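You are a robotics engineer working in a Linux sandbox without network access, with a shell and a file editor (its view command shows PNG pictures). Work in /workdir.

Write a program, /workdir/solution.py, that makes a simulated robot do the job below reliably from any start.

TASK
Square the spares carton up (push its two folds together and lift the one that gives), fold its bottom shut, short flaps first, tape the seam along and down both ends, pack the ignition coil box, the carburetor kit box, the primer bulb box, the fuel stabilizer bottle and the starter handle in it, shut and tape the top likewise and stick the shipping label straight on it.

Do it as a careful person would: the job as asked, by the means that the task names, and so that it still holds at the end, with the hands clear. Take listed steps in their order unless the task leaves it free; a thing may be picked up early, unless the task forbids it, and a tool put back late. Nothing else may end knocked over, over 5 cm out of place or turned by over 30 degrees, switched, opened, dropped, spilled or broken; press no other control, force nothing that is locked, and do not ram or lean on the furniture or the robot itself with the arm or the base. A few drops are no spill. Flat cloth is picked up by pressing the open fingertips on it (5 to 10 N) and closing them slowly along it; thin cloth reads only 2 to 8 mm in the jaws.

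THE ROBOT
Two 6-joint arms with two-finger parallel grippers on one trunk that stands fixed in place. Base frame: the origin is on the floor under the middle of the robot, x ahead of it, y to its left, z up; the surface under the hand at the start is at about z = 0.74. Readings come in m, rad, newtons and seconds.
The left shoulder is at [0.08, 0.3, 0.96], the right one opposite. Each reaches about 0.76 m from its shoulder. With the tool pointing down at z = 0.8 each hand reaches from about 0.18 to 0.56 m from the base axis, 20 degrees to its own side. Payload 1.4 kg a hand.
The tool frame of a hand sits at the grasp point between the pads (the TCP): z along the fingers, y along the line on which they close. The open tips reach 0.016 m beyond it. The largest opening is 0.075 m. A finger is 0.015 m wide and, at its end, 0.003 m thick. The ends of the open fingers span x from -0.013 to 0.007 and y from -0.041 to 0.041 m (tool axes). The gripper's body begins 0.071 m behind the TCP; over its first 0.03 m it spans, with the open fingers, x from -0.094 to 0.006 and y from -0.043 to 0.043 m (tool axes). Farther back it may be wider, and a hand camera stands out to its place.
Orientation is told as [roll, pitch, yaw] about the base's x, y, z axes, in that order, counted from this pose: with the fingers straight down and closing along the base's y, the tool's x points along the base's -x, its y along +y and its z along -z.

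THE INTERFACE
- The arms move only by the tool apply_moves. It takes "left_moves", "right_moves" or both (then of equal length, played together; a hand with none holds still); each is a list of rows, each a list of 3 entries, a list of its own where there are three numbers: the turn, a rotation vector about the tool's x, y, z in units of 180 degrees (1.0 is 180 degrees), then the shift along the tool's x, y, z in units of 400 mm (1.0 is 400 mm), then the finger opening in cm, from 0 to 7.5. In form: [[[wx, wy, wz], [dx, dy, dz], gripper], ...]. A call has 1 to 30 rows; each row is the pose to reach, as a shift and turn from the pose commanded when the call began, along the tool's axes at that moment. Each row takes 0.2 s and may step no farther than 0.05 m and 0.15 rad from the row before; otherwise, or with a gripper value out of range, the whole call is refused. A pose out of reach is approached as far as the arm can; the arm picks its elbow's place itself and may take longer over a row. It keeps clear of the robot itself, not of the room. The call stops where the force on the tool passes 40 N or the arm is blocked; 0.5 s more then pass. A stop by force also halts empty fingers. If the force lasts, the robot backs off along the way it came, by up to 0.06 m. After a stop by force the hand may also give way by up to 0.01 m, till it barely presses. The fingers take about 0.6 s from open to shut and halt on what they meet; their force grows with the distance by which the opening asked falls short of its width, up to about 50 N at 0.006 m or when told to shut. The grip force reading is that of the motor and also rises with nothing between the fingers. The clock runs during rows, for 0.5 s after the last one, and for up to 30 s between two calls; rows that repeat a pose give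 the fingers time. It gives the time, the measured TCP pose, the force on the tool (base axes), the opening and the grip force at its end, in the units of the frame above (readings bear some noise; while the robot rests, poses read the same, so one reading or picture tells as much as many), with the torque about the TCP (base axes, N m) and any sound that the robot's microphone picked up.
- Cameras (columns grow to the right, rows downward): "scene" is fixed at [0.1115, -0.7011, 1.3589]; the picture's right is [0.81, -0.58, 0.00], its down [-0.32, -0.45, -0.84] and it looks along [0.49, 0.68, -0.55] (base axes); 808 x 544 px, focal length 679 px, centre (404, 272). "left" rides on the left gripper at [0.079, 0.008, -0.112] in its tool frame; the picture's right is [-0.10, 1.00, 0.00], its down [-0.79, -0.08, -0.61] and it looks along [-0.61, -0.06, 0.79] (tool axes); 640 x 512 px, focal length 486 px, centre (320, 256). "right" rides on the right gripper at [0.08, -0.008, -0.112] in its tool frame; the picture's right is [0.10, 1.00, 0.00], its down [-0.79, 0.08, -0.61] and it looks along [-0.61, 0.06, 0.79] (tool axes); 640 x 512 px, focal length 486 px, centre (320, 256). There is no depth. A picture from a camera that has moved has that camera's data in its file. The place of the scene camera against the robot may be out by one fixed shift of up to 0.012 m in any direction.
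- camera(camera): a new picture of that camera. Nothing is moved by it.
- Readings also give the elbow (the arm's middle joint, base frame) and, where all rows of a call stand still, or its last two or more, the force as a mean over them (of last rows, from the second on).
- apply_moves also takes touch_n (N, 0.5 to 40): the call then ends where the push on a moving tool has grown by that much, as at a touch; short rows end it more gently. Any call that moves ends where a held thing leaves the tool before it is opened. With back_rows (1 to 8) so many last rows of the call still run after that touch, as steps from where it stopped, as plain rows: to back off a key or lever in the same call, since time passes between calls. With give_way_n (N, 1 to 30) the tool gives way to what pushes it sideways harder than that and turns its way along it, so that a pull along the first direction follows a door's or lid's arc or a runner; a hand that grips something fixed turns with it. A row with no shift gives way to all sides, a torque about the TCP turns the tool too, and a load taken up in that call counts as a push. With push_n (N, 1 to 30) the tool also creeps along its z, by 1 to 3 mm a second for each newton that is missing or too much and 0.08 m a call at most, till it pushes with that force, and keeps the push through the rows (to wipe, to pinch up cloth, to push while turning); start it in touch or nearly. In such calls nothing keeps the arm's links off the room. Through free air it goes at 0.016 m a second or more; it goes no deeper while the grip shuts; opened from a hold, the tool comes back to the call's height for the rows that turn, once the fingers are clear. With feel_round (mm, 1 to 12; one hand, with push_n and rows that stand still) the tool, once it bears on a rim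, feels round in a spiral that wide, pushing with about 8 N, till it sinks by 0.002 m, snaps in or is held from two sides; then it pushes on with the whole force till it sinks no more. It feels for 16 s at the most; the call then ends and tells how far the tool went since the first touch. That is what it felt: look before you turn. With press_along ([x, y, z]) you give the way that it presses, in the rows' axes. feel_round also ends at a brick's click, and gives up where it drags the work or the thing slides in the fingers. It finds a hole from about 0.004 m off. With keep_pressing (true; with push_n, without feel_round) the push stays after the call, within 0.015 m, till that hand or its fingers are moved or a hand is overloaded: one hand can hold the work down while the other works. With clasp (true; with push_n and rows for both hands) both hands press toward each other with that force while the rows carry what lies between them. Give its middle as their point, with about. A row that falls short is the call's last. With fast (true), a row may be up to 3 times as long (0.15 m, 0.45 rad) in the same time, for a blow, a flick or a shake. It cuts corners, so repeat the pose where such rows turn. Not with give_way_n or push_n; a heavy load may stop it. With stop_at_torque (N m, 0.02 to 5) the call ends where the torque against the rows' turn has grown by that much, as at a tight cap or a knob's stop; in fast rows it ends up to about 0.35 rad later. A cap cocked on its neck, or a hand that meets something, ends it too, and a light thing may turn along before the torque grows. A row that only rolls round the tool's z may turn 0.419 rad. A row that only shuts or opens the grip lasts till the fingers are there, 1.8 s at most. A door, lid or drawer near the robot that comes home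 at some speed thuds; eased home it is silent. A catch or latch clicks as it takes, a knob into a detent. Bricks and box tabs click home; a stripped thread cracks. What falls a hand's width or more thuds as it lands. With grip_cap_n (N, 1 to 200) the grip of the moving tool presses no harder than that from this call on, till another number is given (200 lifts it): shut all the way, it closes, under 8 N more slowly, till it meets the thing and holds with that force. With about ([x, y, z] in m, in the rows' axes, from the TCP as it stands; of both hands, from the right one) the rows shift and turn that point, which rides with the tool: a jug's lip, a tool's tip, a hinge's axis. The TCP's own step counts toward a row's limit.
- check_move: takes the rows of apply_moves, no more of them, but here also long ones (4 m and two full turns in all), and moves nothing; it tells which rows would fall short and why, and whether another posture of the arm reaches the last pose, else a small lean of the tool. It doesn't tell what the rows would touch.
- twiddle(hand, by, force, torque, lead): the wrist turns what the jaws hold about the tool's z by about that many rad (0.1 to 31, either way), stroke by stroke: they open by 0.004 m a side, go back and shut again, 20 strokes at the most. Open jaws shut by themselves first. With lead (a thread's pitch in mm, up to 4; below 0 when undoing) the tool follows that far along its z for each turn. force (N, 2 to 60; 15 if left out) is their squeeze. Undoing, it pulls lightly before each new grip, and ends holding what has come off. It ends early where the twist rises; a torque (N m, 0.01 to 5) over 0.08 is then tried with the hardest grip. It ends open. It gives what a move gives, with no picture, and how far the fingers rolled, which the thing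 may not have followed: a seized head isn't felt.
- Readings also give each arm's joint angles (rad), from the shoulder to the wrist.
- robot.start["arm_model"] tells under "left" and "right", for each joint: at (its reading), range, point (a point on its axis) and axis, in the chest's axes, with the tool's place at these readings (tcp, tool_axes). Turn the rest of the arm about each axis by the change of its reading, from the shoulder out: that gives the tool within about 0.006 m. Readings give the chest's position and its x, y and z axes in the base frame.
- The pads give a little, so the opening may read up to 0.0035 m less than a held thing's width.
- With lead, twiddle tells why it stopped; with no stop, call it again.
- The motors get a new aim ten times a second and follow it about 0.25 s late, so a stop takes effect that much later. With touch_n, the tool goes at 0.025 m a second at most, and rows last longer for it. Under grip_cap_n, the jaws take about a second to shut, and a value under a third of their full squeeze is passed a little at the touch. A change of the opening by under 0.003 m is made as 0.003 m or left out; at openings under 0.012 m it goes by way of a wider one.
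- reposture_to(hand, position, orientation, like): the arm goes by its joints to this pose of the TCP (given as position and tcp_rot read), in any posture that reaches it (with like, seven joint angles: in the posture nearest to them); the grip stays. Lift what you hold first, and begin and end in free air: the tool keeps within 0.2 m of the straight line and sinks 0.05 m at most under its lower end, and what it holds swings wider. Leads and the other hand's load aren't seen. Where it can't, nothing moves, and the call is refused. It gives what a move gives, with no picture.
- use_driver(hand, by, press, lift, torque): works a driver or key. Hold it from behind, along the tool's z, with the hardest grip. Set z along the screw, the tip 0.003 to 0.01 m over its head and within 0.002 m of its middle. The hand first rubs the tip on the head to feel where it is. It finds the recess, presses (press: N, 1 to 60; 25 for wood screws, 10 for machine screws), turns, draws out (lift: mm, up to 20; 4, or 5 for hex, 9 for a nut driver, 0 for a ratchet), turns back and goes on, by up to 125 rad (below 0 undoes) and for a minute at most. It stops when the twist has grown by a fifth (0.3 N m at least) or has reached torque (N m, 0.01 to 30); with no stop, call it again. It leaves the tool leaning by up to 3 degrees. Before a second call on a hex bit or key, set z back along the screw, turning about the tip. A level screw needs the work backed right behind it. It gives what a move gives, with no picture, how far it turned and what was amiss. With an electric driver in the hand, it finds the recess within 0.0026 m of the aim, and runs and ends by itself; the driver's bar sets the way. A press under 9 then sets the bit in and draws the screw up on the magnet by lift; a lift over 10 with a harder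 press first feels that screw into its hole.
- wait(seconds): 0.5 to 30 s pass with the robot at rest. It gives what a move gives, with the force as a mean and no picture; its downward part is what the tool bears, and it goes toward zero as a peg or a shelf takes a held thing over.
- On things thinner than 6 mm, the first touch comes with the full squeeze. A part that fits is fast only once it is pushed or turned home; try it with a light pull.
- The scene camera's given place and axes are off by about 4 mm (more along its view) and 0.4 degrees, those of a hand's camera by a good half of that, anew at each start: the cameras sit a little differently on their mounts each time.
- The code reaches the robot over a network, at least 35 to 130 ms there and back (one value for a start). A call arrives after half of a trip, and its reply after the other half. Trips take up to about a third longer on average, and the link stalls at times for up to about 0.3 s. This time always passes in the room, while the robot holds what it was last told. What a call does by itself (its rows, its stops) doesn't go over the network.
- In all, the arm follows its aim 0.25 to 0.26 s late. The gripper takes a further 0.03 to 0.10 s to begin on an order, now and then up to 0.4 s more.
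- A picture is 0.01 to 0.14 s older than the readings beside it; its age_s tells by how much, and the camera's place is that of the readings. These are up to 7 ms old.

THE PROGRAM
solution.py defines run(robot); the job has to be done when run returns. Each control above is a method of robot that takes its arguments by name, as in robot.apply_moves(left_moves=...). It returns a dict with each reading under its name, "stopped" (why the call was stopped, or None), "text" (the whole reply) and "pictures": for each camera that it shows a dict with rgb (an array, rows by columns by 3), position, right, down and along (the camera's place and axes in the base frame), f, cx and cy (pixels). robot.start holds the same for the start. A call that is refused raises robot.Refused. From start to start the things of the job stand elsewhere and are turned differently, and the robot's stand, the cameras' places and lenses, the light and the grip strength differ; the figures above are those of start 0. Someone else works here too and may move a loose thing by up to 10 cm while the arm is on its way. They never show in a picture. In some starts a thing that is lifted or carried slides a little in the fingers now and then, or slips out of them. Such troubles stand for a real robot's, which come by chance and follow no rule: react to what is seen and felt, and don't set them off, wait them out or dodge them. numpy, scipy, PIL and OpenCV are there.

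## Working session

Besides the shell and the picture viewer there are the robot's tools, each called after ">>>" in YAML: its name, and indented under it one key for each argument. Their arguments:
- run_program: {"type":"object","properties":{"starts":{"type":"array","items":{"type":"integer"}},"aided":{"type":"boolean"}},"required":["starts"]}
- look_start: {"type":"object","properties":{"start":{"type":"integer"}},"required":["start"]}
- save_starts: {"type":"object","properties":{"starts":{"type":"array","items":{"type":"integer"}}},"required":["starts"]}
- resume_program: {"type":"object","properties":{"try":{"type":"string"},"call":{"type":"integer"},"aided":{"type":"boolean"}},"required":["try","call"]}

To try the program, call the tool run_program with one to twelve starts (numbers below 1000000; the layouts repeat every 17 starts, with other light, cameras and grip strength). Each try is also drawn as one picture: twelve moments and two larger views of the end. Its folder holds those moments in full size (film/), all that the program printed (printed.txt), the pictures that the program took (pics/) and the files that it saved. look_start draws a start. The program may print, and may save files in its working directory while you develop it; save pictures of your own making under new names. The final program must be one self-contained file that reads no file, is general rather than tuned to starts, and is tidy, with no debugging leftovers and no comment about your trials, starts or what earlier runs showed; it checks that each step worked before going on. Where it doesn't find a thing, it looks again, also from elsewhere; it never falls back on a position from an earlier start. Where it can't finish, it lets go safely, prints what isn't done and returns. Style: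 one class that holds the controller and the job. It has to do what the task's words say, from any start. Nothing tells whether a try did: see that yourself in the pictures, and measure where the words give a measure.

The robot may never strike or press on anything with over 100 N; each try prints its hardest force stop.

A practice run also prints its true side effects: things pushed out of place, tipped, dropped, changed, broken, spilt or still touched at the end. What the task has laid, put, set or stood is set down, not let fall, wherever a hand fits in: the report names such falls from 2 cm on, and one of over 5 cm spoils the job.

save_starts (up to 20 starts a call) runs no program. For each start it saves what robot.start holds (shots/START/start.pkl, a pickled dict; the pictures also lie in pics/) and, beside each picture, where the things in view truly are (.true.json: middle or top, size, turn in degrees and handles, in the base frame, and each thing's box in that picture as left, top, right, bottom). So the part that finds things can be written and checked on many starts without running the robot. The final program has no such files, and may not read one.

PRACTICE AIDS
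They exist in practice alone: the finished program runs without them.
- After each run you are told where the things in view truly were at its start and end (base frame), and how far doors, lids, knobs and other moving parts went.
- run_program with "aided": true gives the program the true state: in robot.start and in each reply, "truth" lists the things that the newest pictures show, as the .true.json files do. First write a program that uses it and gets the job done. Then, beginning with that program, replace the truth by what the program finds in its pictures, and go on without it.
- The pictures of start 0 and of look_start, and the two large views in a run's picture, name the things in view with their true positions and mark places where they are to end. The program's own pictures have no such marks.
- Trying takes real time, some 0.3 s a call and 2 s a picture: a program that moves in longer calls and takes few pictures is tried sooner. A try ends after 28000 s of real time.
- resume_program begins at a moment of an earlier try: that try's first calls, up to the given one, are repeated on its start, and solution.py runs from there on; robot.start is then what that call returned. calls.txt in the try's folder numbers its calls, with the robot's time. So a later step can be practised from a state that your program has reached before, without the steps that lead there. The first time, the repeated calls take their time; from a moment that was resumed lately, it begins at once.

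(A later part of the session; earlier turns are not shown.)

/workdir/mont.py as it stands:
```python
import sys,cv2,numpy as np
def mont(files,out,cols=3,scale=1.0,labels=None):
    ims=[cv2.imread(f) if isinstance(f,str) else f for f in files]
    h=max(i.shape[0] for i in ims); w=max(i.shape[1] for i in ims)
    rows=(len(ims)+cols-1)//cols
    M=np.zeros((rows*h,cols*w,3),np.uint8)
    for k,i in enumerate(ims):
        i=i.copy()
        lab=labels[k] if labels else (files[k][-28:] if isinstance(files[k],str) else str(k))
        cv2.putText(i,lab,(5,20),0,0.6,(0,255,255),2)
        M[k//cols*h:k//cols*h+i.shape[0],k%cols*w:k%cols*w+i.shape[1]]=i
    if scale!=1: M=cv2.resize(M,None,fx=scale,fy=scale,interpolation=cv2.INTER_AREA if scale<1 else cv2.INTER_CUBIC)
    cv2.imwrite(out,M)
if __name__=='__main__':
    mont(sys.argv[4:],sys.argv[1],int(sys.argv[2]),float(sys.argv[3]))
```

>>> run_program:
  starts: [1,4,6]
  aided: true

```text
start 1: the program ran to its end; ended at 264 s after 136 calls; force stops 0; side effects: spares label is still touched; picture: runs/118_start1/film.png
truly, at the start (base frame, m): spares carton middle [0.492, 0.053, 0.742], turned -87.0 degrees; ignition coil box middle [0.669, 0.385, 0.758], turned 84.0 degrees; spares carton inside top [0.45, 0.051, 0.818], turned -87.0 degrees; carburetor kit box middle [0.417, 0.221, 0.752], turned -174.0 degrees; primer bulb box middle [0.468, 0.463, 0.756], turned -85.0 degrees; fuel stabilizer bottle middle [0.589, 0.227, 0.753], turned -103.0 degrees; starter handle middle [0.314, 0.172, 0.75], turned 57.0 degrees; shipping label middle [0.553, -0.463, 0.815], turned -62.0 degrees; spares carton back bottom flap middle [0.412, -0.101, 0.751], turned to 0.0 degrees (shut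 90.0, open 0.0); spares carton front bottom flap middle [0.405, 0.049, 0.742], turned to 0.0 degrees (shut 90.0, open 0.0); spares carton left bottom flap middle [0.408, 0.079, 0.748], turned to 0.0 degrees (shut 90.0, open 0.0); spares carton right bottom flap middle [0.417, -0.131, 0.744], turned to -0.0 degrees (shut 90.0, open 0.0); spares carton back wall middle [0.498, -0.097, 0.751], turned to 178.0 degrees (shut 90.0, open 0.0); spares carton left wall middle [0.49, 0.083, 0.748], turned to 2.0 degrees (shut 90.0, open 0.0); spares carton back top flap middle [0.584, -0.093, 0.751], turned to 0.0 degrees (shut 90.0, open 0.0); red tape gun middle [0.353, -0.379, 0.769], turned 91.0 degrees
truly, at the end (base frame, m): spares carton middle [0.492, 0.053, 0.742], turned -87.0 degrees; ignition coil box middle [0.669, 0.385, 0.758], turned 84.0 degrees; spares carton inside top [0.45, 0.051, 0.818], turned -87.0 degrees; carburetor kit box middle [0.417, 0.221, 0.752], turned -174.0 degrees; primer bulb box middle [0.468, 0.463, 0.756], turned -85.0 degrees; fuel stabilizer bottle middle [0.589, 0.227, 0.753], turned -103.0 degrees; starter handle middle [0.314, 0.172, 0.75], turned 57.0 degrees; shipping label middle [0.467, -0.501, 0.867], turned -62.0 degrees; label feeder middle [0.576, -0.451, 0.777], turned -62.0 degrees; red tape gun middle [0.353, -0.379, 0.769], turned 91.0 degrees; spares carton back bottom flap middle [0.412, -0.101, 0.751], turned to 0.0 degrees (shut 90.0, open 0.0)
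truly, parts that move: spares carton back bottom flap turns from 90 (shut) to 0 (open) degrees: 0 at the start, 0 to 0 on the way, 0 at the end; spares carton front bottom flap turns from 90 (shut) to 0 (open) degrees: 0 at the start, 0 to 0 on the way, 0 at the end; spares carton left bottom flap turns from 90 (shut) to 0 (open) degrees: 0 at the start, 0 to 0 on the way, 0 at the end; spares carton right bottom flap turns from 90 (shut) to 0 (open) degrees: -0 at the start, -0 to -0 on the way, -0 at the end; spares carton back wall turns from 90 (shut) to 0 (open) degrees: 178 at the start, 178 to 178 on the way, 178 at the end; spares carton left wall turns from 90 (shut) to 0 (open) degrees: 2 at the start, 2 to 2 on the way, 2 at the end; spares carton back top flap turns from 90 (shut) to 0 (open) degrees: 0 at the start, 0 to 0 on the way, 0 at the end; spares carton left top flap turns from 90 (shut) to 0 (open) degrees: 0 at the start, 0 to 0 on the way, 0 at the end

start 4: the program ran to its end; ended at 210 s after 90 calls; force stops 0; side effects: none; picture: runs/118_start4/film.png
truly, at the start (base frame, m): spares carton middle [0.443, -0.014, 0.742], turned -71.0 degrees; ignition coil box middle [0.669, 0.243, 0.758], turned 135.0 degrees; spares carton inside top [0.403, -0.028, 0.818], turned -71.0 degrees; carburetor kit box middle [0.671, 0.404, 0.752], turned -152.0 degrees; primer bulb box middle [0.454, 0.275, 0.756], turned -168.0 degrees; fuel stabilizer bottle middle [0.295, 0.397, 0.753], turned -147.0 degrees; starter handle middle [0.269, 0.21, 0.75], turned 7.0 degrees; shipping label middle [0.495, -0.359, 0.815], turned -100.0 degrees; spares carton front bottom flap middle [0.361, -0.042, 0.742], turned to 0.0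 degrees (shut 90.0, open 0.0); spares carton left bottom flap middle [0.355, -0.013, 0.748], turned to 0.0 degrees (shut 90.0, open 0.0); spares carton back bottom flap middle [0.409, -0.184, 0.751], turned to 0.0 degrees (shut 90.0, open 0.0); spares carton left wall middle [0.433, 0.014, 0.748], turned to 2.0 degrees (shut 90.0, open 0.0); spares carton right bottom flap middle [0.423, -0.211, 0.744], turned to -0.0 degrees (shut 90.0, open 0.0); spares carton back wall middle [0.491, -0.156, 0.751], turned to 178.0 degrees (shut 90.0, open 0.0); spares carton left top flap middle [0.511, 0.041, 0.748], turned to 0.0 degrees (shut 90.0, open 0.0); spares carton front top flap middle [0.524, 0.014, 0.742], turned to 0.0 degrees (shut 90.0, open 0.0)
truly, at the end (base frame, m): ignition coil box middle [0.669, 0.243, 0.758], turned 135.0 degrees; spares carton inside top [0.403, -0.028, 0.818], turned -71.0 degrees; carburetor kit box middle [0.671, 0.404, 0.752], turned -152.0 degrees; primer bulb box middle [0.454, 0.275, 0.756], turned -168.0 degrees; fuel stabilizer bottle middle [0.295, 0.397, 0.753], turned -147.0 degrees; starter handle middle [0.269, 0.21, 0.75], turned 7.0 degrees; shipping label middle [0.505, -0.36, 0.815], turned -97.0 degrees; red tape gun middle [0.283, -0.389, 0.769], turned 92.0 degrees; label feeder middle [0.52, -0.363, 0.777], turned -100.0 degrees; spares carton right bottom flap middle [0.423, -0.211, 0.744], turned to -0.0 degrees (shut 90.0, open 0.0); spares carton back bottom flap middle [0.409, -0.184, 0.751], turned to 0.0 degrees (shut 90.0, open 0.0); spares carton back wall middle [0.491, -0.156, 0.751], turned to 178.0 degrees (shut 90.0, open 0.0); spares carton right top flap middle [0.579, -0.158, 0.744], turned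 to -0.0 degrees (shut 90.0, open 0.0); spares carton back top flap middle [0.573, -0.128, 0.751], turned to 0.0 degrees (shut 90.0, open 0.0); spares carton left bottom flap middle [0.355, -0.013, 0.748], turned to 0.0 degrees (shut 90.0, open 0.0); spares carton left wall middle [0.433, 0.014, 0.748], turned to 2.0 degrees (shut 90.0, open 0.0)
truly, parts that move: spares carton front bottom flap turns from 90 (shut) to 0 (open) degrees: 0 at the start, 0 to 0 on the way, 0 at the end; spares carton left bottom flap turns from 90 (shut) to 0 (open) degrees: 0 at the start, 0 to 0 on the way, 0 at the end; spares carton back bottom flap turns from 90 (shut) to 0 (open) degrees: 0 at the start, 0 to 0 on the way, 0 at the end; spares carton left wall turns from 90 (shut) to 0 (open) degrees: 2 at the start, 2 to 2 on the way, 2 at the end; spares carton right bottom flap turns from 90 (shut) to 0 (open) degrees: -0 at the start, -0 to -0 on the way, -0 at the end; spares carton back wall turns from 90 (shut) to 0 (open) degrees: 178 at the start, 178 to 178 on the way, 178 at the end; spares carton left top flap turns from 90 (shut) to 0 (open) degrees: 0 at the start, 0 to 0 on the way, 0 at the end; spares carton front top flap turns from 90 (shut) to 0 (open) degrees: 0 at the start, 0 to 0 on the way, 0 at the end

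start 6: the program ran to its end; ended at 306 s after 142 calls; force stops 0; side effects: spares label is still touched; picture: runs/118_start6/film.png
truly, at the start (base frame, m): ignition coil box middle [0.446, 0.341, 0.758], turned -116.0 degrees; spares carton inside top [0.281, 0.025, 0.818], turned -25.0 degrees; carburetor kit box middle [0.558, 0.472, 0.752], turned 178.0 degrees; primer bulb box middle [0.427, 0.484, 0.756], turned -119.0 degrees; fuel stabilizer bottle middle [0.583, 0.268, 0.753], turned -17.0 degrees; starter handle middle [0.315, 0.428, 0.75], turned 33.0 degrees; shipping label middle [0.441, -0.318, 0.815], turned -112.0 degrees; spares carton left bottom flap middle [0.237, 0.001, 0.748], turned to 0.0 degrees (shut 90.0, open 0.0); spares carton front bottom flap middle [0.263, -0.015, 0.742], turned to 0.0 degrees (shut 90.0, open 0.0); spares carton left wall middle [0.271, 0.076, 0.748], turned to 2.0 degrees (shut 90.0, open 0.0); spares carton back bottom flap middle [0.399, -0.078, 0.751], turned to 0.0 degrees (shut 90.0, open 0.0); spares carton back wall middle [0.435, 0.0, 0.751], turned to 178.0 degrees (shut 90.0, open 0.0); spares carton left top flap middle [0.306, 0.151, 0.748], turned to 0.0 degrees (shut 90.0, open 0.0); spares carton front top flap middle [0.335, 0.142, 0.742], turned to 0.0 degrees (shut 90.0, open 0.0); spares carton back top flap middle [0.471, 0.079, 0.751], turned to 0.0 degrees (shut 90.0, open 0.0); spares carton right top flap middle [0.497, 0.063, 0.744], turned to -0.0 degrees (shut 90.0, open 0.0)
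truly, at the end (base frame, m): ignition coil box middle [0.446, 0.341, 0.758], turned -116.0 degrees; spares carton inside top [0.281, 0.025, 0.818], turned -25.0 degrees; carburetor kit box middle [0.558, 0.472, 0.752], turned 178.0 degrees; primer bulb box middle [0.427, 0.484, 0.756], turned -119.0 degrees; fuel stabilizer bottle middle [0.583, 0.268, 0.753], turned -17.0 degrees; starter handle middle [0.315, 0.428, 0.75], turned 33.0 degrees; shipping label middle [0.352, -0.285, 0.862], turned -112.0 degrees; red tape gun middle [0.289, -0.41, 0.769], turned 90.0 degrees; label feeder middle [0.465, -0.328, 0.777], turned -112.0 degrees; spares carton back bottom flap middle [0.399, -0.078, 0.751], turned to 0.0 degrees (shut 90.0, open 0.0); spares carton right bottom flap middle [0.428, -0.087, 0.744], turned to -0.0 degrees (shut 90.0, open 0.0); spares carton back wall middle [0.435, 0.0, 0.751], turned to 178.0 degrees (shut 90.0, open 0.0); spares carton front bottom flap middle [0.263, -0.015, 0.742], turned to 0.0 degrees (shut 90.0, open 0.0); spares carton left bottom flap middle [0.237, 0.001, 0.748], turned to 0.0 degrees (shut 90.0, open 0.0); spares carton left wall middle [0.271, 0.076, 0.748], turned to 2.0 degrees (shut 90.0, open 0.0); spares carton back top flap middle [0.471, 0.079, 0.751], turned to 0.0 degrees (shut 90.0, open 0.0)
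truly, parts that move: spares carton left bottom flap turns from 90 (shut) to 0 (open) degrees: 0 at the start, 0 to 0 on the way, 0 at the end; spares carton front bottom flap turns from 90 (shut) to 0 (open) degrees: 0 at the start, 0 to 0 on the way, 0 at the end; spares carton left wall turns from 90 (shut) to 0 (open) degrees: 2 at the start, 2 to 2 on the way, 2 at the end; spares carton back bottom flap turns from 90 (shut) to 0 (open) degrees: 0 at the start, 0 to 0 on the way, 0 at the end; spares carton back wall turns from 90 (shut) to 0 (open) degrees: 178 at the start, 178 to 178 on the way, 178 at the end; spares carton left top flap turns from 90 (shut) to 0 (open) degrees: 0 at the start, 0 to 0 on the way, 0 at the end; spares carton front top flap turns from 90 (shut) to 0 (open) degrees: 0 at the start, 0 to 0 on the way, 0 at the end; spares carton back top flap turns from 90 (shut) to 0 (open) degrees: 0 at the start, 0 to 0 on the way, 0 at the end
```

```bash
cd /workdir; for s in 1 4 6; do echo "=== $s"; awk '/MARK begun/{f=1} f' runs/118_start$s/log.txt | grep -v "^  #[0-9]* t=.* l pt" | grep -v "^==" | grep -v "label plan" | sed 's/np.float64//g;s/  */ /g' | cut -c1-170; done
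```

```text
=== 1
MARK begun call 76 t 189.4 cpu 37
START [0.553, -0.463, 0.815] -62.0 0
 approach label f -3 1 mm -0.4 deg -> 0 3 mm 0.3 deg dz -3 0.93 136 []
 #86 t=207.2 r pt [ 0.512 -0.478 0.811] e [-3.3 1.6 -0.8] deg [0.3 0.6 0.3] F [-0.9, 0.5, 0.1] w 0.03 0.0
 label grip 0.0 58.7 45.6
 #89 t=209.5 r pt [ 0.518 -0.479 0.821] e [2.2 0.6 8.4] deg [ 1. -1.5 0.4] F [-0.9, -0.3, 2.5] w 0.0 58.7
 #92 t=212.4 r pt [ 0.447 -0.514 0.857] e [-4.6 -0.1 -9.1] deg [ 0.7 0.8 -0.1] F [1.3, 0.6, -0.8] w 0.0 59.2
MARK taken call 92 t 212.4 cpu 38
 #97 t=218.3 r pt [ 0.479 -0.497 0.806] e [-5.5 -0.2 -8.6] deg [ 0.3 0.9 -0.4] F [1.0, -0.7, -0.1] w 0.03 0.1
LAID BACK [0.545, -0.464, 0.815] -62.0 0
MARK laid call 97 t 218.3 cpu 38
 #104 t=231.9 r pt [ 0.551 -0.482 0.809] e [-1.3 1. -4. ] deg [ 0.3 0.8 -0. ] F [1.2, -0.4, 3.9] w 0.0 44.2
 #105 t=233.1 r pt [ 0.56 -0.474 0.809] e [-7.6 0.5 -4.6] deg [ 0.7 1.9 -0.7] F [-2.1, 0.5, 0.9] w 0.0 44.3
 #108 t=234.9 r pt [ 0.558 -0.477 0.842] e [-2.5 -2.9 -6.1] deg [ 0.3 0.7 -1.1] F [2.4, -0.1, -0.7] w 0.0 44.5
PUSHED [0.545, -0.464, 0.815] -62.0 0
MARK pushed call 108 t 234.9 cpu 38
 label lies [ 0.5452 -0.4618 0.8124] [0. 0. 1.] 0.96 112
 label back -0.0082 [[0.545, -0.464, 0.815], -62.0, 0] -61.61232486320139
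 label back -0.0082 [[0.545, -0.464, 0.815], -62.0, 0] -61.61232486320139
 label back -0.0082 [[0.545, -0.464, 0.815], -62.0, 0] -61.61232486320139
GO BY label
 #115 t=242.5 r pt [ 0.514 -0.488 0.956] e [ 0.2 1.8 -5.8] deg [0.4 0.7 0.1] F [0.1, -0.3, -0.7] w 0.0 44.6
 approach label at 0.568 -0.449 -62 -> at 0.569 -0.449 -62 dz -3 0.99 79 []
 #125 t=256.8 r pt [ 0.511 -0.483 0.815] e [ 3.1 -1.3 2.6] deg [-0.3 -0.2 0.1] F [-0.6, -0.7, 1.0] w 0.03 0.1
 label grip 0.0003 58.7 44.4
 #128 t=259.1 r pt [ 0.513 -0.483 0.819] e [ 5.5 -1.6 7. ] deg [ 0.3 -0.9 0.1] F [0.3, 0.5, 1.5] w 0.0003 58.7
 #131 t=261.8 r pt [ 0.444 -0.519 0.86 ] e [-0.3 -3.2 -6.3] deg [-0.2 0.8 -0.5] F [0.4, -1.6, -1.3] w 0.0003 58.9
TAKEN
 no view left [ 0.472 -0.5039 0.8608]
 pinch seen #132 [0. 0. 0. 0. 0.] 0.0 0 0.0 (-62.0, 40, array([-0.004, 0.003, 0.006]))
 #135 t=263.1 r pt [ 0.444 -0.519 0.89 ] e [-0.4 -3.3 -6.3] deg [-0.3 0.7 -0.4] F [0.1, 0.8, 0.1] w 0.0003 59.0
=== 4
MARK begun call 76 t 188.5 cpu 37
START [0.495, -0.359, 0.815] -100.0 0
 approach label f -1 -2 mm -0.4 deg -> 1 -1 mm -0.5 deg dz -1 0.97 127 []
 #85 t=205.1 r pt [ 0.453 -0.352 0.816] e [-0.1 -0.8 1.1] deg [-0.1 -0.4 -0. ] F [-1.8, -0.4, 0.3] w 0.03 0.1
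 label grip 0.0 39.1 37.9
 #88 t=207.2 r pt [ 0.458 -0.353 0.819] e [ 5.2 -1.9 5. ] deg [-0.2 -1.7 -0.1] F [0.2, -1.0, 0.1] w 0.0 39.1
^^^^^^^^^^^^^^^
 File "solution.py", line 2400, in take_label
 self.nudge("right", thing.axes @ pinch.peel, speed=0.05, strict=False)
 ~~~~~~~~~~^^^^^^^^^^^^^^^^^^^^^^^^^^^^^^^^^^^^^^^^^^^^^^^^^^^^^^^^^^^^
 File "solution.py", line 908, in nudge
 self.move({h: [(self.aim(h)[0] + shift, None, grip, push)]}, **options)
 ~~~~~~~~~^^^^^^^^^^^^^^^^^^^^^^^^^^^^^^^^^^^^^^^^^^^^^^^^^^^^^^^^^^^^^^
 File "solution.py", line 892, in move
 self.play(rows, strict, **options)
 ~~~~~~~~~^^^^^^^^^^^^^^^^^^^^^^^^^
 File "solution.py", line 2630, in play
 try: return super().play(rows, *a, **kw)
 ~~~~~~~~~~~~^^^^^^^^^^^^^^^^
 File "solution.py", line 863, in play
 self.check_holds()
 ~~~~~~~~~~~~~~~~^^
 File "solution.py", line 819, in check_holds
 raise RuntimeError("the label isn't between the fingers")
RuntimeError: the label isn't between the fingers

=== 6
MARK begun call 81 t 225.1 cpu 53
START [0.441, -0.318, 0.815] -112.0 0
 approach label f -8 1 mm -0.5 deg -> -5 5 mm -0.1 deg dz -0 0.91 123 []
 #91 t=244.5 r pt [ 0.395 -0.296 0.816] e [-1.5 0.3 1.3] deg [ 0.3 -0.4 -0.4] F [0.2, 0.0, 0.9] w 0.03 0.0
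 label grip 0.0 51.2 38.9
 #94 t=246.8 r pt [ 0.397 -0.296 0.825] e [ 0.7 1.2 10.6] deg [-0.4 -2.4 -0.9] F [-2.4, 3.0, 4.6] w 0.0 51.2
 #97 t=249.5 r pt [ 0.326 -0.273 0.867] e [-4. -2.9 -2. ] deg [ 0.5 -0.2 -0.4] F [0.6, -0.5, -1.3] w 0.0 50.7
MARK taken call 97 t 249.5 cpu 55
 #102 t=255.6 r pt [ 0.357 -0.284 0.815] e [-7.3 -0.8 -1.4] deg [ 0.3 0.2 -0.1] F [0.3, -0.1, -2.3] w 0.0302 0.0
LAID BACK [0.432, -0.318, 0.815] -113.0 0
MARK laid call 102 t 255.6 cpu 55
 #107 t=267.4 r pt [ 0.415 -0.328 0.813] e [-2.5 -1.1 -2.2] deg [ 0.2 0.7 -0.5] F [-1.5, -0.4, 3.3] w 0.0 38.6
 #108 t=268.8 r pt [ 0.424 -0.332 0.812] e [-11. 1.8 -3. ] deg [0.6 2.4 0.7] F [-3.3, 1.8, 1.8] w 0.0 38.3
 #111 t=270.7 r pt [ 0.424 -0.332 0.849] e [ 0.3 0. -3.4] deg [0.2 0.2 0.2] F [0.3, -0.5, -1.1] w 0.0 38.4
PUSHED [0.432, -0.318, 0.815] -113.0 0
MARK pushed call 111 t 270.7 cpu 55
 label lies [ 0.4244 -0.314 0.8143] [0. 0. 1.] 0.98 116
 label back -0.0107 [[0.432, -0.318, 0.815], -113.0, 0] -113.1412264639031
 label back -0.0107 [[0.432, -0.318, 0.815], -113.0, 0] -113.1412264639031
 label back -0.0107 [[0.432, -0.318, 0.815], -113.0, 0] -113.1412264639031
GO BY label
 #118 t=277.7 r pt [ 0.379 -0.333 0.959] e [ 0.5 -0.9 2.4] deg [-0.3 -0. -0.2] F [0.7, -0.2, 1.2] w 0.0 38.4
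 approach label at 0.448 -0.324 -113 -> at 0.451 -0.323 -113 dz -1 0.99 68 []
 #129 t=294.0 r pt [ 0.381 -0.298 0.814] e [-6.2 -1.9 0.5] deg [-0.4 0.4 -0.6] F [-0.3, 0.6, 1.3] w 0.03 0.1
 label grip 0.0 51.4 38.4
 #132 t=296.2 r pt [ 0.384 -0.299 0.827] e [-2.8 -2. 13.6] deg [-2.1 -2.6 -1.3] F [-8.1, 4.3, 8.7] w 0.0 51.4
 #135 t=298.9 r pt [ 0.315 -0.271 0.866] e [-5.3 -2.3 -1.7] deg [-0.4 -0.2 -0.2] F [-0.1, 0.6, -1.4] w 0.0 51.1
TAKEN
 pinch seen #138 [ 0.0029 0.0063 -1.0478 -2.8313 -3.7173] 0.97 29 0.2 (-112.0, 47, array([0.007, 0.002, 0.001]))
 #141 t=304.7 r pt [ 0.314 -0.27 0.896] e [-6.5 -1.6 -1.8] deg [-0.2 -0.4 -0. ] F [0.9, 0.3, -0.7] w 0.0 50.7
```

```bash
cd /workdir && grep -h "label plan" runs/118_start{1,4,6}/log.txt runs/117_start{4,12,15}/log.txt | sed 's/np.float64//g'; ls runs/118_start4/*.jpg runs/117_start4/*.jpg | tr '\n' ' '; python3 mont.py v/a.png 3 0.9 runs/118_start4/s01*right.jpg runs/118_start4/s02*right.jpg runs/118_start4/s02*scene.jpg runs/117_start4/s*at\ label_right.jpg runs/117_start4/s*pinched_right.jpg runs/118_start6/s01*right.jpg runs/118_start6/s02*right.jpg runs/118_start1/s01*right.jpg runs/118_start1/s02*right.jpg
```

```text
   label plan 80 (np.int64(0), np.int64(28), np.int64(180), np.int64(28)) 1.29
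   label plan 80 (np.int64(0), np.int64(28), np.int64(180), np.int64(28)) 1.14
   label plan 80 (np.int64(0), np.int64(42), np.int64(180), np.int64(28)) 0.73
   label plan 80 False -inf
   label plan 70 (np.int64(0), np.int64(28), np.int64(0), np.int64(20)) -0.14
   label plan 60 (np.int64(0), np.int64(28), np.int64(0), np.int64(35)) 0.56
   label plan 50 (np.int64(0), np.int64(28), np.int64(0), np.int64(35)) 0.46
   label plan 40 (np.int64(0), np.int64(28), np.int64(0), np.int64(28)) 0.64
   label plan 30 (np.int64(0), np.int64(28), np.int64(0), np.int64(28)) 0.54
   label plan 20 (np.int64(0), np.int64(28), np.int64(0), np.int64(28)) 0.44
   label plan 80 False -inf
   label plan 70 (np.int64(0), np.int64(28), np.int64(0), np.int64(20)) -0.2
   label plan 60 (np.int64(0), np.int64(35), np.int64(0), np.int64(35)) 0.5
   label plan 50 (np.int64(0), np.int64(35), np.int64(0), np.int64(35)) 0.42
   label plan 40 (np.int64(0), np.int64(35), np.int64(0), np.int64(28)) 0.49
   label plan 30 (np.int64(0), np.int64(28), np.int64(0), np.int64(28)) 0.48
   label plan 20 (np.int64(0), np.int64(35), np.int64(0), np.int64(28)) 0.28
   label plan 80 (np.int64(0), np.int64(42), np.int64(180), np.int64(28)) 0.6
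   label plan 70 (np.int64(0), np.int64(42), np.int64(180), np.int64(28)) 0.61
   label plan 60 (np.int64(0), np.int64(42), np.int64(180), np.int64(28)) 0.39
   label plan 50 (np.int64(0), np.int64(42), np.int64(180), np.int64(28)) 0.27
   label plan 40 (np.int64(0), np.int64(42), np.int64(0), np.int64(28)) 0.2
   label plan 30 (np.int64(0), np.int64(42), np.int64(180), np.int64(28)) 0.07
   label plan 20 (np.int64(0), np.int64(42), np.int64(0), np.int64(28)) 0.07
   label plan 80 (np.int64(0), np.int64(42), np.int64(180), np.int64(28)) 0.69
   label plan 70 (np.int64(0), np.int64(35), np.int64(180), np.int64(28)) 0.65
   label plan 60 (np.int64(0), np.int64(42), np.int64(180), np.int64(28)) 0.43
   label plan 50 (np.int64(0), np.int64(35), np.int64(180), np.int64(28)) 0.35
   label plan 40 (np.int64(0), np.int64(42), np.int64(180), np.int64(28)) 0.31
   label plan 30 (np.int64(0), np.int64(42), np.int64(180), np.int64(28)) 0.18
   label plan 20 (np.int64(0), np.int64(28), np.int64(180), np.int64(20)) -0.84
   label plan 80 False -inf
   label plan 70 False -inf
   label plan 60 False -inf
   label plan 50 (np.int64(45), np.int64(35), np.int64(180), np.int64(28)) -1.69
   label plan 40 (np.int64(45), np.int64(35), np.int64(180), np.int64(28)) -1.81
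   label plan 30 (np.int64(60), np.int64(35), np.int64(180), np.int64(28)) -1.89
   label plan 20 (np.int64(60), np.int64(35), np.int64(180), np.int64(28)) -1.98
runs/117_start4/s01_home_right.jpg runs/117_start4/s01_home_scene.jpg runs/117_start4/s02_hub_right.jpg runs/117_start4/s02_hub_scene.jpg runs/117_start4/s03_handle_right.jpg runs/117_start4/s03_handle_scene.jpg runs/117_start4/s04_pushed_right.jpg runs/117_start4/s04_pushed_scene.jpg runs/117_start4/s05_ready_right.jpg runs/117_start4/s05_ready_scene.jpg runs/117_start4/s06_at label_right.jpg runs/117_start4/s06_at label_scene.jpg runs/117_start4/s07_pinched_right.jpg runs/117_start4/s07_pinched_scene.jpg runs/117_start4/s08_peeled_right.jpg runs/117_start4/s08_peeled_scene.jpg runs/117_start4/s09_taken_left.jpg runs/117_start4/s09_taken_right.jpg runs/117_start4/s09_taken_scene.jpg runs/117_start4/s10_end_scene.jpg runs/118_start4/s01_at label_right.jpg runs/118_start4/s01_at label_scene.jpg runs/118_start4/s02_pinched_right.jpg runs/118_start4/s02_pinched_scene.jpg runs/118_start4/s03_end_scene.jpg 
```

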